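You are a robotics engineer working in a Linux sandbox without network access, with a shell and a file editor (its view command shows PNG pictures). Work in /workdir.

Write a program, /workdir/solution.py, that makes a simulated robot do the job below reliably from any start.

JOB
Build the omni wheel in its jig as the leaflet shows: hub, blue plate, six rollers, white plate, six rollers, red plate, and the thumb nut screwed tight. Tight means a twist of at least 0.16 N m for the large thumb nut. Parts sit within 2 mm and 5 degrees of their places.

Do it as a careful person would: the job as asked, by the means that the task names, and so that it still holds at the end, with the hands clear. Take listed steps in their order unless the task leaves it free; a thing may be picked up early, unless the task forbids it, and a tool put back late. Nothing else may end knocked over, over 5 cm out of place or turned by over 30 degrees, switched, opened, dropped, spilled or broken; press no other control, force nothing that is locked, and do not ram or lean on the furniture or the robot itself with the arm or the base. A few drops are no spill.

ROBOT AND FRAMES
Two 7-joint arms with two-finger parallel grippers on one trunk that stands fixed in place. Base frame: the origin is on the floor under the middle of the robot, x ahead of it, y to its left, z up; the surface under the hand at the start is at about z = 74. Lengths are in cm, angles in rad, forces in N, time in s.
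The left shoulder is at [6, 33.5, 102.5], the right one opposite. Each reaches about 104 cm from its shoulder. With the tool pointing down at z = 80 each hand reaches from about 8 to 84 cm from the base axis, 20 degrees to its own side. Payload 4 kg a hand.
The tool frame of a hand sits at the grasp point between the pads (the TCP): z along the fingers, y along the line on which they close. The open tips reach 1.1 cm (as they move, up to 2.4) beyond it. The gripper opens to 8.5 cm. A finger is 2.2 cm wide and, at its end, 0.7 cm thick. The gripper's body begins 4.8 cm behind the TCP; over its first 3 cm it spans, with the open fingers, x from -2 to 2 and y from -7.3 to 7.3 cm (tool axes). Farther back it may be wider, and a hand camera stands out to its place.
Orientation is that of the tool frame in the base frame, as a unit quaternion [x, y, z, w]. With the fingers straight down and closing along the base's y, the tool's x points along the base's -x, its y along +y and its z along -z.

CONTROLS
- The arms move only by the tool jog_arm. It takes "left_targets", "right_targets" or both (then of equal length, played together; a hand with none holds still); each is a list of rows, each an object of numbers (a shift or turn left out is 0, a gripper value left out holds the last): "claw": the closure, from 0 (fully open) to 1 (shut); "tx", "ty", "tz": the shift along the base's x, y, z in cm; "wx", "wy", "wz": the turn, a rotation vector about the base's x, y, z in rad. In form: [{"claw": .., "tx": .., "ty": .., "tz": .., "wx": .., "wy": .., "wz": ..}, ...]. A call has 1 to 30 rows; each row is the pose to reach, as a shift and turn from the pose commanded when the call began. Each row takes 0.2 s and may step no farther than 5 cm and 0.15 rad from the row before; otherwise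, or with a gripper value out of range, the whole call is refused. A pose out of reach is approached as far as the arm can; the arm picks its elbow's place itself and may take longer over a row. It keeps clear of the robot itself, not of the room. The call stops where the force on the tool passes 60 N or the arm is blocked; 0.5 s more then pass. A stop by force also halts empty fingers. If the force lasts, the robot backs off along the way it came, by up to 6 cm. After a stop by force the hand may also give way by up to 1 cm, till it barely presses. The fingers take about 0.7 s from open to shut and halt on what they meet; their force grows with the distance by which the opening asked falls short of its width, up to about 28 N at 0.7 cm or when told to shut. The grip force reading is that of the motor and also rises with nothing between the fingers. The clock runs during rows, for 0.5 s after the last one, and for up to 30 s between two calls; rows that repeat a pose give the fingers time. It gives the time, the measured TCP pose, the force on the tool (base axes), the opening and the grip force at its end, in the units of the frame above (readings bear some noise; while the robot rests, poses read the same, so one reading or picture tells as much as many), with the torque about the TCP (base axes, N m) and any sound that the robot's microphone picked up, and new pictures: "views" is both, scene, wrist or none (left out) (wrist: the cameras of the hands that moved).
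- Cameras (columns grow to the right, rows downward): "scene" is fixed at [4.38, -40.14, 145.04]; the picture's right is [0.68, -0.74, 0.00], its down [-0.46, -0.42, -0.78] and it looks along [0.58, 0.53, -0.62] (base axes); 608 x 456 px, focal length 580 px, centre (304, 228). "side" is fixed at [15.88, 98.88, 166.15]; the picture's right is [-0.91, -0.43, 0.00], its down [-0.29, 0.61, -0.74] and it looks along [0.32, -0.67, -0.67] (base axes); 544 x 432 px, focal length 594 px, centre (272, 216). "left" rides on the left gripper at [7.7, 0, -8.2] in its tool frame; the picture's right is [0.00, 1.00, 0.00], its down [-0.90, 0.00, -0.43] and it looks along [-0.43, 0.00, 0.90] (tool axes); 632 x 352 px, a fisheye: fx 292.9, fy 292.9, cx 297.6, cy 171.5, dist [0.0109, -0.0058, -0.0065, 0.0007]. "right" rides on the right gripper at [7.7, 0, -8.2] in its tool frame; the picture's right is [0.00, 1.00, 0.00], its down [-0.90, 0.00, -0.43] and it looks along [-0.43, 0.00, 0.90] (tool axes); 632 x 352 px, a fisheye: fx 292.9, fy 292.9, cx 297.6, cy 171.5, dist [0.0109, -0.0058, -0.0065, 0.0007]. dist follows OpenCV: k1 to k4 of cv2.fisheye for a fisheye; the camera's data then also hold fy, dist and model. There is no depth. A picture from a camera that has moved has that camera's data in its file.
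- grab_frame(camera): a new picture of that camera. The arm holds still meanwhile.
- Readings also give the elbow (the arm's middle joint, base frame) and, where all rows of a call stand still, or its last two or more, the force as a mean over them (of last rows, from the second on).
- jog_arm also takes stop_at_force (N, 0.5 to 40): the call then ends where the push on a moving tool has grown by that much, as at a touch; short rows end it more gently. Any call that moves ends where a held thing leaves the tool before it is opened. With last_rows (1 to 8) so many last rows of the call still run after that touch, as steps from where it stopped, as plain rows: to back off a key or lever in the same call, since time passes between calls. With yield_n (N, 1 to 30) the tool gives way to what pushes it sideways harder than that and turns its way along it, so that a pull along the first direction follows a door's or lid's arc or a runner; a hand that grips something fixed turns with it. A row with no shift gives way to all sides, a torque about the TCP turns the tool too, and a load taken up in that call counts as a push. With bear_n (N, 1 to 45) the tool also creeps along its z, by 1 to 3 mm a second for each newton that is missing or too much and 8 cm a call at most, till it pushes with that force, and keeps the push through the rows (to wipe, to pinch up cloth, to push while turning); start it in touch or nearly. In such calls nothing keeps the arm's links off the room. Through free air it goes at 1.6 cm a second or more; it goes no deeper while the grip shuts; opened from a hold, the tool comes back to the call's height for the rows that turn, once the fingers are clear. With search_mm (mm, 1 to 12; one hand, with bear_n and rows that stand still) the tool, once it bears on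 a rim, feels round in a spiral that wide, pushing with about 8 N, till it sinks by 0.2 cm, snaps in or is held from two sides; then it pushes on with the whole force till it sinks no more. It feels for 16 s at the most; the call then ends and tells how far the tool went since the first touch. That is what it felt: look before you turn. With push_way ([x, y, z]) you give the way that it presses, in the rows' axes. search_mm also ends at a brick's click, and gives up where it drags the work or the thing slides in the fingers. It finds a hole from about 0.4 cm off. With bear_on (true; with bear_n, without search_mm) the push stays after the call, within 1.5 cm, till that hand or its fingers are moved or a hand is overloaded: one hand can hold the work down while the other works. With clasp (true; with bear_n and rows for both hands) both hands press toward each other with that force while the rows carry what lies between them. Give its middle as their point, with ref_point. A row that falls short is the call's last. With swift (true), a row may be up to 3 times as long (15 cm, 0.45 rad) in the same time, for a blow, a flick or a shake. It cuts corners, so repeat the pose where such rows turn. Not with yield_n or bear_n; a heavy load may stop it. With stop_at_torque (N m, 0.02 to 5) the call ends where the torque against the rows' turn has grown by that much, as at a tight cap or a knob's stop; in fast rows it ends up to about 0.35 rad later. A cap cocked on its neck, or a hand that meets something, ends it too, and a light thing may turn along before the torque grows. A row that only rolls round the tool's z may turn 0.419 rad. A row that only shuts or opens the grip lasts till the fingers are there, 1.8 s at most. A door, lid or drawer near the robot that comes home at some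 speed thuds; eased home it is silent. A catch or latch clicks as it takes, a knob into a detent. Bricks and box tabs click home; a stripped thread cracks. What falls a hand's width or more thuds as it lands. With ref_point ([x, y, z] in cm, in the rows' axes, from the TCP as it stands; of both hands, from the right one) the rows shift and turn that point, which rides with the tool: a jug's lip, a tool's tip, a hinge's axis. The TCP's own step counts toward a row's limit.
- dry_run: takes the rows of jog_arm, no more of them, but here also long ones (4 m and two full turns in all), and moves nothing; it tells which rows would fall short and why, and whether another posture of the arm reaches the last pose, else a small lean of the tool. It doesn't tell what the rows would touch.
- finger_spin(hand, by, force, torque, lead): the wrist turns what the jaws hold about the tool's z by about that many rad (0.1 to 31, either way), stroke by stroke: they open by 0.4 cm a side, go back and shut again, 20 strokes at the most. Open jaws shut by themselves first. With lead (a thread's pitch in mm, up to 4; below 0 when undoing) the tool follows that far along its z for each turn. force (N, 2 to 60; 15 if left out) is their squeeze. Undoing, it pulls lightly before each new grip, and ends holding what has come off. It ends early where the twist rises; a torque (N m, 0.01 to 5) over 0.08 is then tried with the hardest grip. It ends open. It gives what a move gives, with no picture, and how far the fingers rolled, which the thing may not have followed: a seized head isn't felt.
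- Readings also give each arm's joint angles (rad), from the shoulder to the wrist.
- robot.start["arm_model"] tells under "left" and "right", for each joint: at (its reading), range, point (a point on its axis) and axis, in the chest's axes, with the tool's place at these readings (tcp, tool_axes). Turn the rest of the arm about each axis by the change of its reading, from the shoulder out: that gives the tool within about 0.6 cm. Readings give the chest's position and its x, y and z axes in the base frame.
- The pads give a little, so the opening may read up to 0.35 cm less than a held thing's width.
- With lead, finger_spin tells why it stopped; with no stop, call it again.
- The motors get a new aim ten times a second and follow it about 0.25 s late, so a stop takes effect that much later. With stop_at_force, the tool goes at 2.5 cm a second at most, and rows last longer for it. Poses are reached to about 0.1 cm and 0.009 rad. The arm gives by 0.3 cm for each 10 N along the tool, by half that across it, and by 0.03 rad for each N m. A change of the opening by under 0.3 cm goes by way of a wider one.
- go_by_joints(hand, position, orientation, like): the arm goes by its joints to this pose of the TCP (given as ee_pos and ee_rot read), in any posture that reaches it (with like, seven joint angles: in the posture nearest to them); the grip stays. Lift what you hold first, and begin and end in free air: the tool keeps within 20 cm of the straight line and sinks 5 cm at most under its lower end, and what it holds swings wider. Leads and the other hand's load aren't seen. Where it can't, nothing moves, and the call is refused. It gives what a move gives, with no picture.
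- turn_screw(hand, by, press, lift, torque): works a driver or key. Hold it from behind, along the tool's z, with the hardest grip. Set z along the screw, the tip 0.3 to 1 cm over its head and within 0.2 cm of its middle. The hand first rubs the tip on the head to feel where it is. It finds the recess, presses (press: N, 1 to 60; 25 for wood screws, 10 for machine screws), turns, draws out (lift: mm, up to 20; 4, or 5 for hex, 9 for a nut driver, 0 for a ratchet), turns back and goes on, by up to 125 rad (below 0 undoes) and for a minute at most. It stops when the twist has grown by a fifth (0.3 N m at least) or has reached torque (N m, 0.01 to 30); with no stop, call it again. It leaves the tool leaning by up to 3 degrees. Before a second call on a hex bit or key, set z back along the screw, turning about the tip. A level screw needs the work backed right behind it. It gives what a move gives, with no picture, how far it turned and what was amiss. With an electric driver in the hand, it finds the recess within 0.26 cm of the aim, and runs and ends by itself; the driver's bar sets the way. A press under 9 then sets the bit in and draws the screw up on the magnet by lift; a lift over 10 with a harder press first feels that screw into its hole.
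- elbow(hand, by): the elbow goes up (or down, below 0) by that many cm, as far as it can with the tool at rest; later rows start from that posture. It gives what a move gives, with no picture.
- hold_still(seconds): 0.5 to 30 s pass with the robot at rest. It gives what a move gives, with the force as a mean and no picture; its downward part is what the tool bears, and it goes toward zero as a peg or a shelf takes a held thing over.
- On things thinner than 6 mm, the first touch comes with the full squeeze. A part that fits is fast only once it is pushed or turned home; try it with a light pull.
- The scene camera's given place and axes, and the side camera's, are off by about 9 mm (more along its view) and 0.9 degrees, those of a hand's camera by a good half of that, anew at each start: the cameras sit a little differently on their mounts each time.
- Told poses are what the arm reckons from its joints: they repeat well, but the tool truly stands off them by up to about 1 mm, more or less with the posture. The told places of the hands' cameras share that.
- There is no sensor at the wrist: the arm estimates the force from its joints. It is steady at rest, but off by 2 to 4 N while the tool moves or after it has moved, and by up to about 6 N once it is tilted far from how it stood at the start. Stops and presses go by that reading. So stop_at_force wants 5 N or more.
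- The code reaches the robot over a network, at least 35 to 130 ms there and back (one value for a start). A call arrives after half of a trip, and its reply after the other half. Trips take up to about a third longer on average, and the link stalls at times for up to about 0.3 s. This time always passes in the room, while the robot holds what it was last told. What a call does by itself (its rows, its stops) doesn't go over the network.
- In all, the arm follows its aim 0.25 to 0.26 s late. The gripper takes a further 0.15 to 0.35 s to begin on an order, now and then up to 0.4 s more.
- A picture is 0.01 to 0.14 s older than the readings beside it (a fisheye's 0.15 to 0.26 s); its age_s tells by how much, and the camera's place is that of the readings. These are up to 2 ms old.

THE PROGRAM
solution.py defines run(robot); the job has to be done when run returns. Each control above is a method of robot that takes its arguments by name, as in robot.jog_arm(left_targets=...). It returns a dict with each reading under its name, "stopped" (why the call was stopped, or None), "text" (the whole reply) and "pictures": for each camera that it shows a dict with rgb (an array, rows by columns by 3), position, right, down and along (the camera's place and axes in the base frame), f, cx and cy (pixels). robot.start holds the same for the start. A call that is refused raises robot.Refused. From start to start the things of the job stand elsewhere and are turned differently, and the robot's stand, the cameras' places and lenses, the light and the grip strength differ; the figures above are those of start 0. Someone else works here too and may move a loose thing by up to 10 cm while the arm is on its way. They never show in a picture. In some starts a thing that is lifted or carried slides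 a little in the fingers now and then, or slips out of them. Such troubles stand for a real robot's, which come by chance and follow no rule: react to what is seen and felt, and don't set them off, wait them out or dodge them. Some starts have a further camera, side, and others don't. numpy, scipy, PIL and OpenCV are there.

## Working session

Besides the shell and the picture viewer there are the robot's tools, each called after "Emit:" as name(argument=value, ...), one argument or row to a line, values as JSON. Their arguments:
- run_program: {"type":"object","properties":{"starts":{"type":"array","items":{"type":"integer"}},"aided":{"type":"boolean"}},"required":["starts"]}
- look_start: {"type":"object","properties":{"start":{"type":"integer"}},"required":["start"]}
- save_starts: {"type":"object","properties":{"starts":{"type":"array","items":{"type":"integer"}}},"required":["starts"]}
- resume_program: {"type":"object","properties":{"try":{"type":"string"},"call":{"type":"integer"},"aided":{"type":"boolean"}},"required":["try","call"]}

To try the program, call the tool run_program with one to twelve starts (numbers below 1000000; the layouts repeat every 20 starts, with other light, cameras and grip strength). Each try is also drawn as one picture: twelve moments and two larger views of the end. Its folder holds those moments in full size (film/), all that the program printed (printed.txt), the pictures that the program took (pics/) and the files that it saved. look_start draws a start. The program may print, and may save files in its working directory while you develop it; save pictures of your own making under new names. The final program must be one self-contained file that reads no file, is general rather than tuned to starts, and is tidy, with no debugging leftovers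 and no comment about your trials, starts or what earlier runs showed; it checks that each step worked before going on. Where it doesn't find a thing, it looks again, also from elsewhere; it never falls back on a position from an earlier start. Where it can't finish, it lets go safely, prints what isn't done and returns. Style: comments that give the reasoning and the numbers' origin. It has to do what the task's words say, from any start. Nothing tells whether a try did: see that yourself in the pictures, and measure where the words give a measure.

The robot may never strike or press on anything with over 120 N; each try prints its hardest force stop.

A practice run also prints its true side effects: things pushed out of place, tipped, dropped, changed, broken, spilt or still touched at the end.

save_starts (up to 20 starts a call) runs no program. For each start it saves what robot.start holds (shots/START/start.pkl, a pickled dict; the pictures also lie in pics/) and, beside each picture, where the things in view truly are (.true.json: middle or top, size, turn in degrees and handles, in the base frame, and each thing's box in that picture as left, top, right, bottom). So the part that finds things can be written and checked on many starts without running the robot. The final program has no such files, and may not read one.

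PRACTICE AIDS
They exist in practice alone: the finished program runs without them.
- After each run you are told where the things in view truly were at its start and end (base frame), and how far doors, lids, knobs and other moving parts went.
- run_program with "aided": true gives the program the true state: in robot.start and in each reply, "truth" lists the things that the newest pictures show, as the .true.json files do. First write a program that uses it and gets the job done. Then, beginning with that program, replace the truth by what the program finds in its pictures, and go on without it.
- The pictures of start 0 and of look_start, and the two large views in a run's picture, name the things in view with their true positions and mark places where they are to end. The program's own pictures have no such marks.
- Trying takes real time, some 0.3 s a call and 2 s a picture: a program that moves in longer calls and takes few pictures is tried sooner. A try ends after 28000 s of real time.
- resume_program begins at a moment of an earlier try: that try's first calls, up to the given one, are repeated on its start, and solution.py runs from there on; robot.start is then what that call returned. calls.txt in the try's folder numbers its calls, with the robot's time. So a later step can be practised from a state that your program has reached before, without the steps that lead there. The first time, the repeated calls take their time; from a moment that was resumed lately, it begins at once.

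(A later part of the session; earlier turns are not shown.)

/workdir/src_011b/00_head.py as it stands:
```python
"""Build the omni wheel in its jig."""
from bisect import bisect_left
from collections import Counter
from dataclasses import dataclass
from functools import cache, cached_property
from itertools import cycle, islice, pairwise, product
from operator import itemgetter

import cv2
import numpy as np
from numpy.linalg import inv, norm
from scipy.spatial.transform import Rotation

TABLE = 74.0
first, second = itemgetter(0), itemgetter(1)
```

Emit:
run_program(
  starts=[80,83,84,87,90,91,93,94,96,98],
  aided=true,
)

```text
start 80: the program ran to its end; ended at 980 s after 447 calls; force stops 0; side effects: none; picture: runs/014_start80/film.png
truly, at the start (base frame, cm): hex hub middle [74.9, 35.9, 77.2], turned -11.0 degrees; lower plate middle [44.9, 26.3, 76.5], turned -83.0 degrees; roller middle [64.3, -25.9, 76.2], turned 157.0 degrees; roller middle [60.0, -24.0, 76.2], turned 157.0 degrees; roller middle [55.8, -22.2, 76.2], turned 157.0 degrees; roller middle [51.6, -20.4, 76.2], turned 157.0 degrees; roller middle [66.6, -20.3, 76.2], turned 157.0 degrees; roller middle [62.4, -18.5, 76.2], turned 157.0 degrees; middle plate middle [43.2, 39.8, 77.2], turned -83.0 degrees; roller middle [58.2, -16.7, 76.2], turned 157.0 degrees; roller middle [54.0, -14.9, 76.2], turned 157.0 degrees; roller middle [69.0, -14.8, 76.2], turned 157.0 degrees; roller middle [64.8, -13.0, 76.2], turned 157.0 degrees; roller middle [60.6, -11.2, 76.2], turned 157.0 degrees; roller middle [56.4, -9.4, 76.2], turned 157.0 degrees; upper plate middle [57.8, 27.8, 76.4], turned -83.0 degrees
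truly, at the end (base frame, cm): hex hub middle [54.5, 5.0, 77.7], turned -29.0 degrees; lower plate middle [54.5, 5.0, 76.3], turned -89.0 degrees; roller middle [50.1, 2.4, 76.5], turned -150.0 degrees; roller middle [59.0, 7.6, 76.5], turned -151.0 degrees; roller middle [54.5, 10.1, 76.5], turned 90.0 degrees; roller middle [54.6, -0.2, 76.5], turned -89.0 degrees; roller middle [59.0, 2.4, 76.5], turned 151.0 degrees; roller middle [50.1, 7.5, 76.5], turned 151.0 degrees; middle plate middle [54.5, 5.0, 78.0], turned -89.0 degrees; roller middle [49.4, 5.0, 78.9], turned 1.0 degrees; roller middle [59.6, 5.1, 78.9], turned -179.0 degrees; roller middle [57.1, 0.6, 78.9], turned 121.0 degrees; roller middle [57.0, 9.5, 78.9], turned 61.0 degrees; roller middle [51.9, 9.4, 78.9], turned -59.0 degrees; roller middle [52.0, 0.6, 78.9], turned -119.0 degrees; upper plate middle [54.5, 5.0, 79.6], turned -90.0 degrees

start 83: the program ran to its end; ended at 916 s after 442 calls; force stops 0; side effects: none; picture: runs/014_start83/film.png
truly, at the start (base frame, cm): hex hub middle [45.5, -2.2, 77.2], turned -88.0 degrees; lower plate middle [54.5, 8.4, 76.5], turned -90.0 degrees; roller middle [55.5, -35.8, 76.2], turned -156.0 degrees; roller middle [51.3, -37.7, 76.2], turned -156.0 degrees; roller middle [47.1, -39.5, 76.2], turned -156.0 degrees; roller middle [42.9, -41.4, 76.2], turned -156.0 degrees; roller middle [53.1, -30.3, 76.2], turned -156.0 degrees; roller middle [48.8, -32.2, 76.2], turned -156.0 degrees; middle plate middle [54.5, 22.0, 77.2], turned -90.0 degrees; roller middle [44.6, -34.1, 76.2], turned -156.0 degrees; roller middle [40.4, -35.9, 76.2], turned -156.0 degrees; roller middle [50.6, -24.8, 76.2], turned -156.0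 degrees; roller middle [46.4, -26.7, 76.2], turned -156.0 degrees; roller middle [42.2, -28.6, 76.2], turned -156.0 degrees; roller middle [38.0, -30.4, 76.2], turned -156.0 degrees; upper plate middle [67.5, 8.3, 76.4], turned -90.0 degrees
truly, at the end (base frame, cm): hex hub middle [54.5, -10.0, 77.7], turned -87.0 degrees; lower plate middle [54.5, -10.0, 76.3], turned -86.0 degrees; roller middle [50.3, -12.9, 76.5], turned -146.0 degrees; roller middle [60.7, -11.9, 75.1], turned -117.0 degrees; roller middle [54.2, -4.9, 76.5], turned 94.0 degrees; roller middle [54.9, -15.1, 76.5], turned -86.0 degrees; roller middle [58.8, -7.1, 76.5], turned -147.0 degrees; roller middle [49.8, -7.7, 76.5], turned -26.0 degrees; middle plate middle [54.5, 22.0, 77.2], turned -90.0 degrees; roller middle [61.8, -15.0, 75.1], turned 130.0 degrees; roller middle [57.3, -11.4, 77.7], turned -19.0 degrees; roller middle [50.6, -24.8, 76.2], turned -156.0 degrees; roller middle [46.4, -26.7, 76.2], turned -156.0 degrees; roller middle [42.2, -28.6, 76.2], turned -156.0 degrees; roller middle [36.7, -9.9, 75.1], turned -1.0 degrees; upper plate middle [67.5, 8.3, 76.4], turned -90.0 degrees

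start 84: the program ran to its end; ended at 835 s after 405 calls; force stops 0; side effects: none; picture: runs/014_start84/film.png
truly, at the start (base frame, cm): hex hub middle [32.3, 16.4, 77.2], turned 34.0 degrees; lower plate middle [52.8, 17.7, 76.5], turned -90.0 degrees; roller middle [63.9, -26.3, 76.2], turned -171.0 degrees; roller middle [59.4, -27.1, 76.2], turned -171.0 degrees; roller middle [54.9, -27.8, 76.2], turned -171.0 degrees; roller middle [50.3, -28.6, 76.2], turned -171.0 degrees; roller middle [63.0, -20.4, 76.2], turned -171.0 degrees; roller middle [58.4, -21.2, 76.2], turned -171.0 degrees; middle plate middle [52.8, 31.3, 77.2], turned -90.0 degrees; roller middle [53.9, -21.9, 76.2], turned -171.0 degrees; roller middle [49.4, -22.6, 76.2], turned -171.0 degrees; roller middle [62.0, -14.5, 76.2], turned -171.0 degrees; roller middle [57.5, -15.2, 76.2], turned -171.0 degrees; roller middle [52.9, -16.0, 76.2], turned -171.0 degrees; roller middle [48.4, -16.7, 76.2], turned -171.0 degrees; upper plate middle [65.8, 17.7, 76.4], turned -90.0 degrees
truly, at the end (base frame, cm): hex hub middle [54.5, 0.0, 77.7], turned 30.0 degrees; lower plate middle [54.5, 0.0, 76.3], turned -91.0 degrees; roller middle [59.0, 2.5, 76.5], turned 29.0 degrees; roller middle [50.0, -2.6, 76.5], turned -151.0 degrees; roller middle [54.6, 5.1, 76.5], turned -91.0 degrees; roller middle [54.4, -5.2, 76.5], turned -90.0 degrees; roller middle [58.9, -2.7, 76.5], turned 149.0 degrees; roller middle [50.1, 2.6, 76.5], turned -31.0 degrees; middle plate middle [54.5, 0.0, 78.0], turned -91.0 degrees; roller middle [57.1, 4.4, 78.9], turned -120.0 degrees; roller middle [59.7, -0.1, 78.9], turned 179.0 degrees; roller middle [49.4, 0.0, 78.9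], turned 179.0 degrees; roller middle [51.9, -4.4, 78.9], turned 59.0 degrees; roller middle [52.0, 4.4, 78.9], turned -61.0 degrees; roller middle [57.0, -4.5, 78.9], turned -61.0 degrees; upper plate middle [54.5, 0.0, 79.6], turned -91.0 degrees

start 87: the program ran to its end; ended at 870 s after 384 calls; force stops 0; side effects: none; picture: runs/014_start87/film.png
truly, at the start (base frame, cm): hex hub middle [73.3, 46.8, 77.2], turned -26.0 degrees; lower plate middle [48.7, 25.1, 76.5], turned -73.0 degrees; roller middle [53.9, -23.2, 76.2], turned 156.0 degrees; roller middle [49.7, -21.4, 76.2], turned 156.0 degrees; roller middle [45.5, -19.5, 76.2], turned 156.0 degrees; roller middle [41.3, -17.6, 76.2], turned 156.0 degrees; roller middle [56.3, -17.7, 76.2], turned 156.0 degrees; roller middle [52.1, -15.9, 76.2], turned 156.0 degrees; middle plate middle [44.8, 38.2, 77.2], turned -73.0 degrees; roller middle [47.9, -14.0, 76.2], turned 156.0 degrees; roller middle [43.7, -12.2, 76.2], turned 156.0 degrees; roller middle [58.8, -12.3, 76.2], turned 156.0 degrees; roller middle [54.6, -10.4, 76.2], turned 156.0 degrees; roller middle [50.4, -8.5, 76.2], turned 156.0 degrees; roller middle [46.1, -6.7, 76.2], turned 156.0 degrees; upper plate middle [61.2, 28.9, 76.4], turned -73.0 degrees
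truly, at the end (base frame, cm): hex hub middle [59.5, 5.0, 77.7], turned -30.0 degrees; lower plate middle [59.5, 5.0, 76.3], turned -90.0 degrees; roller middle [64.0, 2.5, 76.5], turned 149.0 degrees; roller middle [55.1, 7.6, 76.5], turned 150.0 degrees; roller middle [55.1, 2.5, 76.5], turned -150.0 degrees; roller middle [64.0, 7.6, 76.5], turned -151.0 degrees; roller middle [59.5, -0.1, 76.5], turned 90.0 degrees; roller middle [59.6, 10.2, 76.5], turned 91.0 degrees; middle plate middle [59.5, 5.0, 78.0], turned -90.0 degrees; roller middle [54.4, 5.0, 78.9], turned 180.0 degrees; roller middle [64.7, 5.0, 78.9], turned 0.0 degrees; roller middle [62.1, 0.6, 78.9], turned 120.0 degrees; roller middle [57.0, 9.5, 78.9], turned -60.0 degrees; roller middle [62.1, 9.5, 78.9], turned 59.0 degrees; roller middle [57.0, 0.6, 78.9], turned -120.0 degrees; upper plate middle [59.5, 5.0, 79.6], turned -90.0 degrees

start 90: the program ran to its end; ended at 548 s after 256 calls; force stops 0; side effects: none; picture: runs/014_start90/film.png
truly, at the start (base frame, cm): hex hub middle [53.2, 4.3, 75.9], turned 15.0 degrees; lower plate middle [48.3, 12.0, 76.5], turned -58.0 degrees; roller middle [62.6, -31.3, 76.2], turned -165.0 degrees; roller middle [58.2, -32.5, 76.2], turned -165.0 degrees; roller middle [53.7, -33.7, 76.2], turned -165.0 degrees; roller middle [49.3, -35.0, 76.2], turned -165.0 degrees; roller middle [61.0, -25.5, 76.2], turned -165.0 degrees; roller middle [56.6, -26.7, 76.2], turned -165.0 degrees; middle plate middle [42.8, 24.3, 77.2], turned -66.0 degrees; roller middle [52.2, -28.0, 76.2], turned -165.0 degrees; roller middle [47.7, -29.2, 76.2], turned -165.0 degrees; roller middle [59.4, -19.7, 76.2], turned -165.0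 degrees; roller middle [55.0, -20.9, 76.2], turned -165.0 degrees; roller middle [50.6, -22.2, 76.2], turned -165.0 degrees; roller middle [46.1, -23.4, 76.2], turned -165.0 degrees; upper plate middle [60.2, 17.3, 76.4], turned -66.0 degrees
truly, at the end (base frame, cm): hex hub middle [54.5, -5.0, 77.7], turned 30.0 degrees; lower plate middle [54.5, -4.9, 76.3], turned -90.0 degrees; roller middle [58.9, -2.4, 76.5], turned -151.0 degrees; roller middle [49.9, -7.5, 76.5], turned 30.0 degrees; roller middle [54.5, 0.2, 76.5], turned 90.0 degrees; roller middle [54.5, -10.1, 76.5], turned 90.0 degrees; roller middle [58.9, -7.5, 76.5], turned 150.0 degrees; roller middle [50.1, -2.3, 76.5], turned 149.0 degrees; middle plate middle [46.2, 16.3, 76.9], turned -75.0 degrees; roller middle [52.2, -27.9, 76.2], turned -165.0 degrees; roller middle [47.7, -29.2, 76.2], turned -165.0 degrees; roller middle [59.5, -19.7, 76.2], turned -165.0 degrees; roller middle [55.0, -20.9, 76.2], turned -165.0 degrees; roller middle [50.6, -22.2, 76.2], turned -165.0 degrees; roller middle [46.1, -23.4, 76.2], turned -165.0 degrees; upper plate middle [60.2, 17.3, 76.4], turned -66.0 degrees

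start 91: the program ran to its end; ended at 930 s after 457 calls; force stops 0; side effects: none; picture: runs/014_start91/film.png
truly, at the start (base frame, cm): hex hub middle [75.8, -3.4, 77.2], turned 90.0 degrees; lower plate middle [54.2, 17.6, 76.5], turned -105.0 degrees; roller middle [66.4, -35.8, 76.2], turned 166.0 degrees; roller middle [61.9, -34.7, 76.2], turned 166.0 degrees; roller middle [57.4, -33.6, 76.2], turned 166.0 degrees; roller middle [53.0, -32.4, 76.2], turned 166.0 degrees; roller middle [67.8, -29.9, 76.2], turned 166.0 degrees; roller middle [63.4, -28.8, 76.2], turned 166.0 degrees; middle plate middle [57.6, 30.7, 77.2], turned -105.0 degrees; roller middle [58.9, -27.7, 76.2], turned 166.0 degrees; roller middle [54.4, -26.6, 76.2], turned 166.0 degrees; roller middle [69.3, -24.1, 76.2], turned 166.0 degrees; roller middle [64.8, -23.0, 76.2], turned 166.0 degrees; roller middle [60.3, -21.9, 76.2], turned 166.0 degrees; roller middle [55.9, -20.8, 76.2], turned 166.0 degrees; upper plate middle [66.8, 14.3, 76.4], turned -105.0 degrees
truly, at the end (base frame, cm): hex hub middle [64.5, -5.0, 77.7], turned 92.0 degrees; lower plate middle [64.5, -5.0, 76.3], turned -90.0 degrees; roller middle [69.0, -2.4, 76.5], turned -150.0 degrees; roller middle [60.0, -7.5, 76.5], turned -150.0 degrees; roller middle [68.9, -7.5, 76.5], turned 150.0 degrees; roller middle [60.1, -2.4, 76.5], turned 150.0 degrees; roller middle [64.5, 0.2, 76.5], turned 90.0 degrees; roller middle [64.5, -10.1, 76.5], turned -90.0 degrees; middle plate middle [64.5, -5.0, 78.0], turned 30.0 degrees; roller middle [69.7, -5.0, 78.9], turned 180.0 degrees; roller middle [59.4, -4.9, 78.9], turned 180.0 degrees; roller middle [67.1, -0.6, 78.9],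 turned -120.0 degrees; roller middle [61.9, -9.4, 78.9], turned -120.0 degrees; roller middle [61.9, -0.5, 78.9], turned -61.0 degrees; roller middle [67.0, -9.4, 78.9], turned 119.0 degrees; upper plate middle [64.5, -5.0, 79.6], turned -90.0 degrees

start 93: the program ran to its end; ended at 836 s after 408 calls; force stops 0; side effects: none; picture: runs/014_start93/film.png
truly, at the start (base frame, cm): hex hub middle [59.8, 5.9, 77.6], turned -173.0 degrees; lower plate middle [57.2, 21.9, 76.5], turned -88.0 degrees; roller middle [63.7, -28.2, 76.2], turned 160.0 degrees; roller middle [59.4, -26.6, 76.2], turned 160.0 degrees; roller middle [55.1, -25.0, 76.2], turned 160.0 degrees; roller middle [50.8, -23.4, 76.2], turned 160.0 degrees; roller middle [65.8, -22.6, 76.2], turned 160.0 degrees; roller middle [61.5, -21.0, 76.2], turned 160.0 degrees; middle plate middle [56.8, 35.5, 77.2], turned -88.0 degrees; roller middle [57.1, -19.4, 76.2], turned 160.0 degrees; roller middle [52.8, -17.8, 76.2], turned 160.0 degrees; roller middle [67.9, -16.9, 76.2], turned 160.0 degrees; roller middle [63.5, -15.3, 76.2], turned 160.0 degrees; roller middle [59.2, -13.7, 76.2], turned 160.0 degrees; roller middle [54.9, -12.1, 76.2], turned 160.0 degrees; upper plate middle [70.2, 22.3, 76.4], turned -88.0 degrees
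truly, at the end (base frame, cm): hex hub middle [59.5, 0.0, 77.7], turned -150.0 degrees; lower plate middle [59.5, 0.0, 76.3], turned -90.0 degrees; roller middle [55.0, -2.6, 76.5], turned -151.0 degrees; roller middle [64.0, 2.5, 76.5], turned -150.0 degrees; roller middle [64.0, -2.6, 76.5], turned 150.0 degrees; roller middle [55.1, 2.6, 76.5], turned 150.0 degrees; roller middle [59.5, 5.1, 76.5], turned 90.0 degrees; roller middle [59.4, -5.2, 76.5], turned 89.0 degrees; middle plate middle [59.5, 0.0, 78.0], turned -90.0 degrees; roller middle [64.6, -0.1, 78.9], turned 0.0 degrees; roller middle [54.4, 0.0, 78.9], turned 180.0 degrees; roller middle [62.0, -4.5, 78.9], turned 120.0 degrees; roller middle [56.9, 4.4, 78.9], turned 120.0 degrees; roller middle [62.1, 4.4, 78.9], turned -120.0 degrees; roller middle [56.9, -4.5, 78.9], turned -120.0 degrees; upper plate middle [59.5, 0.0, 79.6], turned -90.0 degrees

start 94: the program ran to its end; ended at 807 s after 376 calls; force stops 0; side effects: none; picture: runs/014_start94/film.png
truly, at the start (base frame, cm): hex hub middle [72.0, 1.0, 77.2], turned 28.0 degrees; lower plate middle [55.1, 19.1, 76.5], turned -87.0 degrees; roller middle [57.3, -28.1, 76.2], turned 169.0 degrees; roller middle [52.7, -27.2, 76.2], turned 169.0 degrees; roller middle [48.2, -26.4, 76.2], turned 169.0 degrees; roller middle [43.7, -25.6, 76.2], turned 169.0 degrees; roller middle [58.4, -22.2, 76.2], turned 169.0 degrees; roller middle [53.8, -21.3, 76.2], turned 169.0 degrees; middle plate middle [54.4, 32.7, 77.2], turned -87.0 degrees; roller middle [49.3, -20.5, 76.2], turned 169.0 degrees; roller middle [44.8, -19.7, 76.2], turned 169.0 degrees; roller middle [59.5, -16.3, 76.2], turned 169.0 degrees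; roller middle [54.9, -15.4, 76.2], turned 169.0 degrees; roller middle [50.4, -14.6, 76.2], turned 169.0 degrees; roller middle [45.9, -13.8, 76.2], turned 169.0 degrees; upper plate middle [68.1, 19.8, 76.4], turned -87.0 degrees
truly, at the end (base frame, cm): hex hub middle [59.5, 0.0, 77.7], turned 30.0 degrees; lower plate middle [59.5, 0.0, 76.3], turned -90.0 degrees; roller middle [55.1, -2.6, 76.5], turned -150.0 degrees; roller middle [64.0, 2.6, 76.5], turned -150.0 degrees; roller middle [64.0, -2.6, 76.5], turned -30.0 degrees; roller middle [59.5, 5.2, 76.5], turned -90.0 degrees; roller middle [59.5, -5.2, 76.5], turned 90.0 degrees; roller middle [55.1, 2.5, 76.5], turned -30.0 degrees; middle plate middle [59.5, 0.0, 78.0], turned -90.0 degrees; roller middle [64.7, 0.0, 78.9], turned 180.0 degrees; roller middle [54.4, 0.0, 78.9], turned 180.0 degrees; roller middle [62.1, 4.4, 78.9], turned -120.0 degrees; roller middle [62.1, -4.5, 78.9], turned 120.0 degrees; roller middle [56.9, 4.4, 78.9], turned 120.0 degrees; roller middle [56.9, -4.5, 78.9], turned -119.0 degrees; upper plate middle [59.5, 0.0, 79.6], turned -150.0 degrees

start 96: the program ran to its end; ended at 882 s after 450 calls; force stops 0; side effects: none; picture: runs/014_start96/film.png
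truly, at the start (base frame, cm): hex hub middle [49.4, 4.6, 77.2], turned -81.0 degrees; lower plate middle [58.1, 24.7, 76.5], turned -93.0 degrees; roller middle [59.1, -22.6, 76.2], turned 170.0 degrees; roller middle [54.6, -21.8, 76.2], turned 170.0 degrees; roller middle [50.1, -20.9, 76.2], turned 170.0 degrees; roller middle [45.6, -20.1, 76.2], turned 170.0 degrees; roller middle [60.2, -16.7, 76.2], turned 170.0 degrees; roller middle [55.7, -15.9, 76.2], turned 170.0 degrees; middle plate middle [58.8, 38.3, 77.2], turned -93.0 degrees; roller middle [51.2, -15.0, 76.2], turned 170.0 degrees; roller middle [46.7, -14.2, 76.2], turned 170.0 degrees; roller middle [61.3, -10.8, 76.2], turned 170.0 degrees; roller middle [56.8, -10.0, 76.2], turned 170.0 degrees; roller middle [52.3, -9.1, 76.2], turned 170.0 degrees; roller middle [47.8, -8.3, 76.2], turned 170.0 degrees; upper plate middle [71.0, 24.0, 76.4], turned -93.0 degrees
truly, at the end (base frame, cm): hex hub middle [59.5, 5.0, 77.7], turned -90.0 degrees; lower plate middle [59.5, 5.0, 76.3], turned -90.0 degrees; roller middle [55.0, 2.4, 76.5], turned -150.0 degrees; roller middle [63.9, 7.6, 76.5], turned -150.0 degrees; roller middle [63.9, 2.4, 76.5], turned -30.0 degrees; roller middle [55.0, 7.6, 76.5], turned -30.0 degrees; roller middle [59.5, 10.1, 76.5], turned 90.0 degrees; roller middle [59.5, -0.2, 76.5], turned -90.0 degrees; middle plate middle [59.5, 5.0, 78.0], turned -90.0 degrees; roller middle [64.6, 5.0, 78.9], turned -180.0 degrees; roller middle [62.1, 0.6, 78.9], turned 120.0 degrees; roller middle [54.3, 5.0, 78.9], turned -180.0 degrees; roller middle [62.0, 9.5, 78.9], turned -120.0 degrees; roller middle [56.9, 9.5, 78.9], turned 120.0 degrees; roller middle [56.9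, 0.5, 78.9], turned 60.0 degrees; upper plate middle [59.5, 5.0, 79.6], turned -90.0 degrees

start 98: the program ran to its end; ended at 1119 s after 546 calls; force stops 0; side effects: none; picture: runs/014_start98/film.png
truly, at the start (base frame, cm): hex hub middle [58.9, 6.6, 77.6], turned -142.0 degrees; lower plate middle [53.2, 20.6, 76.5], turned -65.0 degrees; roller middle [62.9, -31.3, 76.2], turned 166.0 degrees; roller middle [58.4, -30.1, 76.2], turned 166.0 degrees; roller middle [53.9, -29.0, 76.2], turned 166.0 degrees; roller middle [49.5, -27.9, 76.2], turned 166.0 degrees; roller middle [64.3, -25.4, 76.2], turned 166.0 degrees; roller middle [59.9, -24.3, 76.2], turned 166.0 degrees; middle plate middle [47.4, 32.9, 77.2], turned -65.0 degrees; roller middle [55.4, -23.2, 76.2], turned 166.0 degrees; roller middle [51.0, -22.0, 76.2], turned 166.0 degrees; roller middle [65.8, -19.6, 76.2], turned 166.0 degrees; roller middle [61.4, -18.5, 76.2], turned 166.0 degrees; roller middle [56.9, -17.4, 76.2], turned 166.0 degrees; roller middle [52.4, -16.2, 76.2], turned 166.0 degrees; upper plate middle [65.0, 26.2, 76.4], turned -65.0 degrees
truly, at the end (base frame, cm): hex hub middle [59.5, 0.1, 77.7], turned -150.0 degrees; lower plate middle [59.5, 0.1, 76.3], turned -90.0 degrees; roller middle [55.1, -2.4, 76.5], turned -150.0 degrees; roller middle [64.0, 2.6, 76.5], turned -150.0 degrees; roller middle [64.0, -2.5, 76.5], turned 149.0 degrees; roller middle [55.1, 2.7, 76.5], turned 150.0 degrees; roller middle [59.6, 5.3, 76.5], turned -90.0 degrees; roller middle [59.5, -5.0, 76.5], turned -90.0 degrees; middle plate middle [59.5, 0.1, 78.0], turned -90.0 degrees; roller middle [64.7, 0.0, 78.9], turned -180.0 degrees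; roller middle [54.4, 0.1, 78.9], turned 0.0 degrees; roller middle [62.1, 4.5, 78.9], turned 59.0 degrees; roller middle [56.9, -4.3, 78.9], turned -120.0 degrees; roller middle [62.1, -4.4, 78.9], turned 120.0 degrees; roller middle [57.0, 4.6, 78.9], turned 120.0 degrees; upper plate middle [59.5, 0.1, 79.6], turned -90.0 degrees
```

```bash
cd /workdir/my; python st.py 014; ls ../runs | tail -15; wc -l ../src/*.py
```

```text
80: 43>hub:the left too | 112DROP:rol | 114!roller 3: slip | 120spot:rol+0.71 | 175DROP:rol | 177!roller 6: slip | 183spot:rol+0.76 | 234DROP:whi | 236!white plate: slip | 242spot:whi+0.99 | 302DROP:rol | 304!roller 9: slip | 310spot:rol+0.89 | 398DROP:thu | 400!thumb nut: slip | 406spot:thu+0.92 | OK
83: 25held:hub0.53 | 33>hub:the left too | 92DROP:rol | 94!roller 2: slip | 100spot:rol+0.85 | 100!roller 2: no hand can get at it | 163held:rol0.35 | 167ins-rol | 175ins-rol | 185ins-rol | 187held:rol0.20 | 192ins-rol | 200ins-rol | 219ins-rol | 224held:rol0.49 | 236!roller 7: unseated | 242spot:rol+0.70 | 252ins-rol | 254held:rol0.28 | 254SKEW:rol | 262ins-rol | 265!roller 7: unseated | 271spot:rol+0.77 | 271!roller 7: no hand can get at it | 277held:rol0.29 | 278ins-rol | 281ins-rol | 283SKEW:rol | 284ins-rol | 287!roller 8: unseated | 293spot:rol+0.86 | 300!roller 8: the grip missed | 306spot:rol+0.66 | 313!roller 8: the grip missed | 319spot:rol+0.58 | 335spot:rol+0.91 | 339ref:rol0.34 | 339!roller 8: it is not where it was | 346spot:rol+0.87 | 355ins-rol | 358ins-rol | 361ins-rol | 364ins-rol | 367ins-rol | 370ins-rol | 383ins-rol | 386ins-rol | 389ins-rol | 392ins-rol | 395ins-rol | 398ins-rol | 411ins-rol | 414ins-rol | 417ins-rol | 420ins-rol | 423ins-rol | 426ins-rol | 442!Not done: roller 8, white plate, roller 9, roller 10, roller
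84: 93SKEW:rol | 100!roller 2: unseated | 106spot:rol+0.82 | 237SKEW:rol | 249DROP:rol | 251!roller 9: slip | 257spot:rol+0.81 | 285DROP:rol | 287!roller 12: slip | 293spot:rol+0.98 | 350DROP:thu | 352!thumb nut: slip | 358spot:thu+0.89 | OK
87: 21ref:hub0.05 | 21!hub: it is not where it was | 27spot:hub+0.75 | 36held:hub0.39 | 38held:hub0.45 | 109!roller 2: unseated | 115spot:rol+0.77 | 267ref:rol0.54 | OK
90: 25DROP:hub | 27!hub: slip | 33spot:hub+0.68 | 56held:hub0.45 | 195DROP:whi | 197!white plate: slip | 203spot:whi+0.99 | 216!white plate: the grip missed | 222spot:whi+0.89 | 224ref:whi0.16 | 224!white plate: it is not where it was | 230spot:whi+0.84 | 230!white plate: no hand can get at it | 236spot:whi+0.87 | 236!white plate: no hand can get at it | 242spot:whi+0.86 | 242!white plate: no hand can get at it | 248spot:whi+0.85 | 248!white plate: no hand can get at it | 254spot:whi+0.87 | 254!white plate: no hand can get at it | 256!Not done: white plate, roller 7, roller 8, roller 9, roller 
91: 224DROP:rol | 226!roller 9: slip | 232spot:rol+0.91 | 283SKEW:rol | 289!roller 12: unseated | 295spot:rol+0.85 | 316ins-rol | 323ins-rol | 330ins-rol | 342ins-rol | 350ins-rol | 406DROP:thu | 408!thumb nut: slip | 414spot:thu+0.89 | OK
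93: 30>hub:the left too | 45DROP:blu | 47!blue plate: slip | 53spot:blu+0.96 | 227DROP:rol | 229!roller 7: slip | 235spot:rol+0.86 | 261!roller 8: unseated | 267spot:rol+0.82 | OK
94: 35>hub:the left too | 69DROP:rol | 71!roller 1: slip | 77spot:rol+0.84 | 118SKEW:rol | 145DROP:rol | 147!roller 6: slip | 153spot:rol+0.96 | 200SKEW:rol | 288DROP:red | 290!red plate: slip | 296spot:red+0.94 | 303>red:stopped in r | 315>red:the left too | 326DROP:thu | 328!thumb nut: slip | 334spot:thu+0.91 | OK
96: 21ref:hub0.46 | 21!hub: it is not where it was | 27spot:hub+0.80 | 35held:hub0.47 | 102SKEW:rol | 248DROP:rol | 250!roller 8: slip | 256spot:rol+0.97 | 355DROP:red | 357!red plate: slip | 363spot:red+0.97 | OK
98: 24DROP:hub | 56DROP:blu | 58!blue plate: slip | 64spot:blu+0.95 | 157SKEW:rol | 192!roller 6: unseated | 198spot:rol+0.82 | 216DROP:whi | 218!white plate: slip | 224spot:whi+0.99 | 273DROP:rol | 275!roller 8: slip | 281spot:rol+0.97 | 301DROP:rol | 303!roller 9: slip | 309spot:rol+0.83 | 320ins-rol | 333ins-rol | 339ins-rol | 375DROP:rol | 377!roller 11: slip | 383spot:rol+0.96 | 474DROP:thu | 476!thumb nut: slip | 482spot:thu+0.80 | 497ref:thu0.47 | 497!thumb nut: it is not where it was | 504spot:thu+0.72 | OK
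base blu 0.37/0.54/0.87; base hub 0.80/0.92/1.00; base red 0.23/0.25/0.47; base rol 0.80/0.96/1.00; base thu 0.90/0.93/0.96; base whi 0.20/0.25/0.47; check blu 0.95/0.95/0.97; check hub 0.68/0.77/0.85; check red 0.89/0.94/0.97; check rol 0.64/0.85/0.98; check thu 0.72/0.91/0.95; check tig 0.73/0.84/0.94; check whi 0.84/0.97/0.99; held blu 0.93/0.95/0.98; held hub 0.39/0.65/0.73; held red 0.91/0.94/0.96; held rol 0.20/0.86/1.00; held thu 0.72/0.80/0.88; held whi 0.92/0.96/0.98; ins blu -0.10/0.55/1.90; ins hub -0.00/1.10/2.00; ins red -0.80/1.20/1.70; ins rol 3.30/9.30/29.20; ins thu -1.60/-1.20/-0.40; ins whi -0.70/0.95/1.60; refine blu 0.97/0.98/0.99; refine hub 0.05/0.79/0.85; refine red 0.96/0.98/0.99; refine rol 0.34/0.79/1.00; refine thu 0.47/0.89/0.99; refine whi 0.16/0.99/1.00
013_start69
013_start75
013_start77
013_start78
013_start79
014_start80
014_start83
014_start84
014_start87
014_start90
014_start91
014_start93
014_start94
014_start96
014_start98
   28 ../src/00_head.py
   77 ../src/10_geom.py
  334 ../src/20_shapes.py
  183 ../src/30_vision.py
  224 ../src/40_find.py
  149 ../src/50_hand.py
   95 ../src/55_handling.py
  220 ../src/60_bench.py
  442 ../src/70_job.py
 1752 total
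```

```bash
cd /workdir; cat src/00_head.py src/55_handling.py src/60_bench.py
```

```text
"""Build the omni wheel in its jig: hub, blue plate, six rollers, white plate,
six rollers, red plate, and the thumb nut screwed tight.

Only the hands' cameras are used. They are calibrated on the fingers that they
show. A thing is first suggested by its colours, then measured by laying a model
of its edges on the pictures. The parts have less play than the arm has error, so
each is measured three times: just before the grip, in the fingers over its seat
in one picture with the wheel, and in its seat after the release.

Job.step does whatever is due from what is known then. So a part that was moved,
slipped out or sits askew is simply looked for, taken and put in again.

Lengths are in cm, angles in rad, forces in N; a pose is a 4 x 4 matrix.
"""
from bisect import bisect_left
from collections import Counter
from dataclasses import dataclass
from functools import cache, cached_property
from itertools import cycle, islice, pairwise, product
from operator import itemgetter

import cv2
import numpy as np
from numpy.linalg import inv, norm
from scipy.spatial.transform import Rotation

TABLE = 74.0   # the height of its top, as the job states it

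# -------------------------------------------------- how parts are handled

@dataclass
class Handling:
    width: float        # between the pads
    room: float         # how much wider the fingers open on the way to the part
    pinch: np.ndarray   # the pinched spot in the part's frame, with y across the pads
    depths: tuple       # how far the tips may pass that spot, the best first
    twins: list         # turns that leave the part as it is
    leans: tuple        # of the tool about the line on which it closes
    seat_lean: float    # the most that the tool may lean when it puts the part in
    height: float       # of the part's origin over that of its base in the wheel
    lead: float         # how far over its seat the part meets the first rim
    rests: tuple        # tilts at which it may be set down, the best first


def turns(count):
    return [spin(2 * np.pi * k / count) for k in range(count)]


def either_way(*values):
    return (0, *(side * value for value in values for side in (1, -1)))


def plate_handling(plate, height):
    """Plates are held in two opposite notches, with the tips just short of the underside."""
    return Handling(width=2 * Plate.NOTCH, room=2.9, pinch=spin(np.pi / 2),
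                    depths=(plate.star - 0.12, plate.star - 0.4),
                    twins=turns(6), leans=either_way(0.05, 0.1, 0.2), seat_lean=0.2,
                    height=height, lead=HUB.SHOULDER + plate.thick - height, rests=(0,))


HANDLING = {
    HUB: Handling(width=1.9, room=2.7, pinch=level(0, 0, 3.5, np.pi / 2), depths=(0.9,),
                  twins=turns(6), leans=either_way(0.1, 0.2, 0.35, 0.5), seat_lean=0.4,
                  height=0.1, lead=0.9, rests=(0, HUB.LYING)),
    BLUE: plate_handling(BLUE, HUB.SEAT + BLUE.thick),
    WHITE: plate_handling(WHITE, HUB.SEAT + BLUE.thick + WHITE.thick),
    RED: plate_handling(RED, HUB.SEAT + BLUE.thick + WHITE.thick + RED.thick),
    # A roller is held by the very tips, so that it enters its pocket ahead of the fingers.
    ROLLER: Handling(width=2.15, room=1.25, pinch=rise(0), depths=(0.5, 0.25, 0.0, -0.2),
                     twins=[end @ roll(angle) for angle in either_way(0.1, 0.2, 0.35, 0.5) for end in turns(2)],
                     leans=either_way(0.1, 0.2, 0.4, 0.7, 1.0), seat_lean=0.3,
                     height=-0.3, lead=1.15, rests=(0, 0.6)),
    # The nut rights itself from 0.6 rad; from upside down it takes two grips, with a rest on its rim.
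    NUT: Handling(width=3.15, room=2.05, pinch=rise(-NUT.DISC / 2), depths=(0.45, 0.2, 0.0),
                  twins=turns(12), leans=either_way(*np.arange(0.1, 0.75, 0.1)), seat_lean=0.08,
                  height=HUB.TOP - HUB.SHOULDER + NUT.HIGH, lead=0.0, rests=(0, 0.6, np.pi / 2)),
}
# How far a fit may take a part from where it is expected, along and about its own
# axes; 0.001 marks a turn that can't be seen or can't happen. A loose part is free,
# a held one is lined up by the pads, a seated one has only the play of its seat.
PLATES = dict.fromkeys((BLUE, WHITE, RED), LOOSE)
FREE = {**PLATES, HUB: (0.5, 0.5, 0.5, 0.05, 0.05, 0.3),
        ROLLER: (0.5, 0.5, 0.6, 0.001, 0.1, 0.2), NUT: (0.5, 0.5, 0.6, 0.15, 0.15, 0.001)}
HELD = {**PLATES, HUB: (0.2, 0.2, 0.2, 0.01, 0.01, 0.001),
        ROLLER: (0.4, 0.03, 0.12, 0.001, 0.02, 0.01), NUT: (0.2, 0.2, 0.2, 0.02, 0.02, 0.001)}
SEATED = {**PLATES, HUB: (0.1, 0.1, 0.3, 0.02, 0.02, 0.01),
          ROLLER: (0.05, 0.2, 0.05, 0.001, 0.02, 0.05), NUT: FREE[NUT]}


def end_on(part, hold):
    """Is it a roller that is held by the ends of its pin?"""
    return part.shape is ROLLER and abs(hold[1, 0]) > 0.7


def widths(part, hold):
    """The fingers' opening on a part that they hold so, and on the way to it."""
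    how = HANDLING[part.shape]
    width = 2 * ROLLER.PIN_END if end_on(part, hold) else how.width
    return width, width + how.room


def ways_to_hold(part):
    """Each way is a price, the part's pose in the tool's frame and the tool poses that take it so."""
    how, place, tilt = HANDLING[part.shape], part.place, tilt_of(part.place)
    toppled = part.shape in (HUB, NUT) and tilt > 0.9
    ways = list(product(enumerate(how.depths), [0], how.leans, [how.pinch]))
    if toppled:
        # From above, with the pads' middle or corner. The turn that rights the part
        # is shared between the lean at the grip and that at the release.
        ways += product(enumerate((0.45, 0.2, 0.0)), either_way(0.8), either_way(0.25, 0.5, 0.7, 0.87),
                        [how.pinch @ pitch(tilt) @ end for end in turns(2)])
    if toppled or part.shape is NUT:
        place = place @ spin(heading(place[2]) - yaw_of(how.pinch))   # the first twin then closes level
    if part.shape is ROLLER:
        # One that has no room at its middle is taken near an end, or by its pin's ends.
        ways += product(enumerate(how.depths[:3], 3), [0], how.leans, [level(x, 0, 0) for x in (0.9, -0.9)])
        ways += product(enumerate(how.depths[:2]), [0], [0], [spin(np.pi / 2)])
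    for (rank, depth), aside, lean, pinch in ways:
        tips = Fingers.reach(widths(part, inv(pinch))[0])
        grip = pinch @ pitch(lean) @ level(aside, 0, tips - depth) @ DOWN
        yield 2 * rank + 4 * abs(aside), inv(grip), [place @ twin @ grip for twin in how.twins]


# -------------------------------------------------------------- the bench

# A true fit meets 60 to 100 % of the edge samples. One on clutter meets under half,
# though the best of a wide search may reach 60 %.
MET, SURE = 0.5, 0.65
NOTHING = None, 0


class Thing:
    """place is where a thing was last known, also while it is lost; slot is a roller's pose in the rack."""

    def __init__(self, name, shape, slot=None):
        self.name, self.shape, self.slot, self.place = name, shape, slot, None
        self.lost, self.racked, self.seated = True, slot is not None, False
        self.missed_at = []

    @property
    def middle(self):
        return middle_of(self.shape, self.place)

    def weigh(self, place, share, views):
        """By edges alone, clutter can pass for a small part. So its colour has to show too (over 70 %
        of a true one does), and a fit's margin is halved for each time that the part was missed there."""
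        colour = {HUB: steeliness, NUT: brassiness, ROLLER: blackness}.get(self.shape)
        points = apply(place, body(self.shape))
        if colour:
            share *= ramp(max(colour(sample(view.rgb, view.project(points[None]))).mean() for view in views), 0.2, 0.6)
        misses = sum(norm(points.mean(axis=0) - miss) < 2.5 for miss in self.missed_at)
        return min(share, MET + (share - MET) / 2 ** misses)

    def miss(self, why):
        """Note that the part could not be had where it was thought to be."""
        self.missed_at.append(self.middle)
        self.lost = True
        return Trouble(why)


class Bench:
    """What is known of the things on the table."""

    def __init__(self):
        self.leaflet, self.jig = Thing("leaflet", LEAFLET), Thing("jig", JIG)
        self.tray, self.rack = Thing("tray", TRAY), Thing("rack", RACK)
        self.hub, self.nut = Thing("hub", HUB), Thing("thumb nut", NUT)
        self.plates = [Thing("blue plate", BLUE), Thing("white plate", WHITE), Thing("red plate", RED)]
        self.rollers = [Thing(f"roller {k + 1}", ROLLER, slot) for k, slot in enumerate(RACK.slots)]
        self.things = [self.leaflet, self.jig, self.tray, self.rack, *self.unseated()]

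    def unseated(self):
        """The parts that are not in the wheel yet, in the leaflet's order."""
        blue, white, red = self.plates
        parts = [self.hub, blue, *self.rollers[:6], white, *self.rollers[6:], red, self.nut]
        return [part for part in parts if not part.seated]

    def area(self):
        """Where things are looked for: x from, x to, y from, y to. At first that is all that the hands
        can reach; around the jig it ends short of the table's edges and of the next job's things."""
        if self.jig.lost:
            return np.array([18, 100, -55, 60])
        return self.jig.place[[0, 0, 1, 1], 3] + (-33, 38, -45, 57)

    def known(self, but):
        return [thing for thing in self.things if not thing.lost and thing not in but]

    def taken(self, points, margin=0.0, but=()):
        """Which points lie within a margin of a known thing, or under the table's top?"""
        taken = points[:, 2] < TABLE
        for thing in self.known(but):
            near = norm(points - thing.place[:3, 3], axis=1) < thing.shape.size + margin
            if near.any():
                taken[near] |= thing.shape.holds(apply(inv(thing.place), points[near]), margin)
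        return taken

    def covers(self, points, margin, but=()):
        return self.taken(points, margin, but).any()

    def shift_to_clear(self, points, but):
        """The least shift that gets some points 1.2 cm clear of everything: upward and, if that is not
        enough, backward. Beside the leaflet, which is too tall to be passed over, less room has to do."""
        def clear(shift):
            shifted = points + shift
            return not self.covers(shifted, 1.2, [*but, self.leaflet]) and not self.covers(shifted, 0.3, but)

        lifts = np.maximum(np.arange(1.2, 14, 0.3) + TABLE - points[:, 2].min(), 0)
        shifts = np.vstack([lattice(0, 0, lifts), lattice(-np.arange(12), 0, lifts[-1])])
        return shifts[bisect_left(shifts[:-1], True, key=clear)]

    def measure(self, thing, views, guesses, spread, searches=(NARROW, WIDE)):
        """The best fit from several guesses, and its share of edges met."""
        others = [(other.shape, other.place) for other in self.known([thing, self.tray])
                  if apart(other.place, guesses[0]) < other.shape.size + thing.shape.size + 4]
        best = guesses[0], 0
        for guess, reaches in product(guesses, searches):
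            best = max(best, locate(thing.shape, guess, views, spread, others, reaches), key=itemgetter(1))
            if best[1] > 0.85:
                break
        return best

    def update(self, thing, place, share, needed=MET):
        """Take over a good fit. A tilt under 3 degrees is the fit's own error, as is a part sunk in the table."""
        if share <= needed:
            return False
        if thing.shape is ROLLER:
            place = place @ roll(-np.arctan2(place[2, 1], place[2, 2]))   # its y is kept level
        if tilt_of(place) < 0.05:
            place = levelled(place)
        if thing.shape in HANDLING:
            place = rise(max(0, TABLE - 0.05 - lowest(thing.shape, place))) @ place
        thing.place, thing.lost = place, False
        return True

    def refine(self, thing, views):
        """Find a part again within a centimetre of where it is expected."""
        yaws = either_way(SIXTH / 3) if thing is self.hub else (0,)
        guesses = [level(x, y, 0) @ thing.place @ spin(yaw)
                   for x, y in ((0, 0), (0.5, 0), (-0.5, 0), (0, 0.5), (0, -0.5)) for yaw in yaws]
        if thing.racked:
            # The rails fix a roller's height and tilt. In the hand's shade it hardly stands out from the rack.
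            return self.update(thing, *self.measure(thing, views, guesses, (0.5, 0.5, 0.02, 0.001, 0.005, 0.05)), 0.44)
        return self.update(thing, *self.measure(thing, views, guesses, FREE[thing.shape]))

    def refine_base(self, part, views):
        """The base can only have turned a little; the rest is the camera's error."""
        base = self.base_of(part)
        self.update(base, *self.measure(base, views, [base.place], (0.2, 0.2, 0.03, 0.002, 0.002, 0.05)))

    def free(self, thing, place):
        """Is there room on the table for a thing? The hub doesn't count, since plates and nut go around it."""
        middle, area = middle_of(thing.shape, place), self.area()
        on_table = between(middle[:2], area[::2], area[1::2], 0).all()
        return on_table and not self.covers(middle[None], 0, [thing, self.hub])

    def hints(self, thing, views, area, lifts, count):
        """Places in an area, at some heights over the usual one, whose colours suggest a thing: each
        is a score, the poses that it may rest in and their spread. Each pattern's best come first."""
        hints = []
        for pattern in PATTERNS[thing.shape]:
            peaks = [peak for lift in lifts for peak in scan(pattern, views, area, lift)]
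            peaks.sort(key=itemgetter(0), reverse=True)
            peaks = ((score, T) for score, T in peaks if self.free(thing, T @ pattern.rests[0]))
            hints += [(rank, score, [T @ rest for rest in pattern.rests], pattern.spread)
                      for rank, (score, T) in enumerate(islice(peaks, count))]
        return [hint[1:] for hint in sorted(hints, key=itemgetter(0))]

    def match(self, thing, views, guesses, spread):
        views = best_views(views, middle_of(thing.shape, guesses[0]))
        place, share = self.measure(thing, views, guesses, spread)
        return place, self.free(thing, place) * thing.weigh(place, share, views)

    def spot(self, thing, views):
        """The likeliest pose on the table of a thing that rests as usual, and its share of edges met."""
        matches = [(score, self.match(thing, views, guesses, spread))
                   for score, guesses, spread in self.hints(thing, views, self.area(), [0], 5)]
        return max(matches, key=lambda match: match[0] + match[1][1], default=(0, NOTHING))[1]

    def spot_fallen(self, part, views, area):
        """The same for a part that may lie on other things, up to the hub's top, and turned in any way."""
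        lifts = (-2, 0, 2, 4) if part in self.plates else (0, 1.5, 3, 4.5)
        last = [] if part.place is None else [[part.place]]
        best, tried = NOTHING, []
        for guesses in last + [hint[1] for hint in self.hints(part, views, area, lifts, 60)]:
            middle = middle_of(part.shape, guesses[0])
            if best[1] < 0.8 and all(norm(middle - other) > 2 for other in tried):
                tried.append(middle)
                tumbled = tumble(part.shape, guesses[0], best_views(views, middle), self.taken)
                best = max(best, self.match(part, views, [*guesses, *tumbled[:8]], FREE[part.shape]), key=itemgetter(1))
        return best

    def take_stock(self, views):
        """Find all that is not in the wheel. Rollers that lie in the rack go where it goes."""
        for thing in (self.leaflet, self.jig, self.rack, *self.plates, self.tray, self.nut, self.hub):
            if thing.lost or not (thing.seated or thing is self.jig):
                self.update(thing, *self.spot(thing, views), MET if thing.place is None else SURE)
        for roller, slot in zip(self.rollers, [] if self.rack.lost else RACK.slots):
            place = level(*self.rack.place[:2, 3], TABLE + RACK.HIGH, yaw_of(self.rack.place)) @ slot
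            if roller.racked and (roller.place is None or apart(roller.place, place) > 0.5):
                roller.place, roller.lost = place, False

    def top_plate(self):
        return next((plate for plate in self.plates[::-1] if plate.seated), None)

    def twist(self):
        """How far the wheel stands turned against the jig, within the hexagons' play."""
        plate = self.top_plate()
        return wrap(yaw_of(plate.place) + plate.shape.hole - yaw_of(self.jig.place), SIXTH) if plate else 0.0

    def base_of(self, part):
        """The thing that tells where a part belongs."""
        return self.top_plate() if part.shape in (ROLLER, NUT) else self.jig

    def seats(self, part):
        """The free places for a part in the wheel; the nut's is on top of the stud."""
        base = levelled(self.base_of(part).place) @ rise(HANDLING[part.shape].height)
        if part.shape is ROLLER:
            pockets = [base @ spin(k * SIXTH) @ level(Plate.AXLE, 0, 0, np.pi / 2) for k in range(6)]
            taken = [roller.place for roller in self.rollers if roller.seated and roller is not part]
            return [T for T in pockets if all(norm((T - other)[:3, 3]) > 2 for other in taken)]
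        return [base @ spin(self.twist() - part.shape.hole) if part in self.plates else base]

    def nearest_seat(self, part):
        seats = (seat @ twin for seat in self.seats(part) for twin in HANDLING[part.shape].twins)
        return levelled(min(seats, key=lambda seat: norm(seat - part.place)))

    def in_seat(self, part):
        """The bounds are what the pictures tell apart; a part caught on a rim lies at least 0.5 cm high."""
        off = inv(self.nearest_seat(part)) @ part.place
        askew = tilt_of(off) if part is self.nut else norm(turn_of(off))
        return norm(off[:2, 3]) < 0.3 and off[2, 3] < 0.35 and askew < 0.1

    def free_spot(self, part):
        """A bare spot of the table before the jig, where both hands can grip a part anew."""
        spots = lattice(np.arange(-24, 1, 3), np.arange(-30, 31, 3), 0)
        spots = spots[np.argsort(norm(spots - (-15, 0, 0), axis=1))] + (*self.jig.place[:2, 3], TABLE + 1)
        for margin in (8, 5, 2):
            for spot in spots:
                if not self.covers(spot[None], norm(body(part.shape)[:, :2], axis=1).max() + margin, [part]):
                    return level(*spot[:2], TABLE)
        raise Trouble("there is no free spot on the table")
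```

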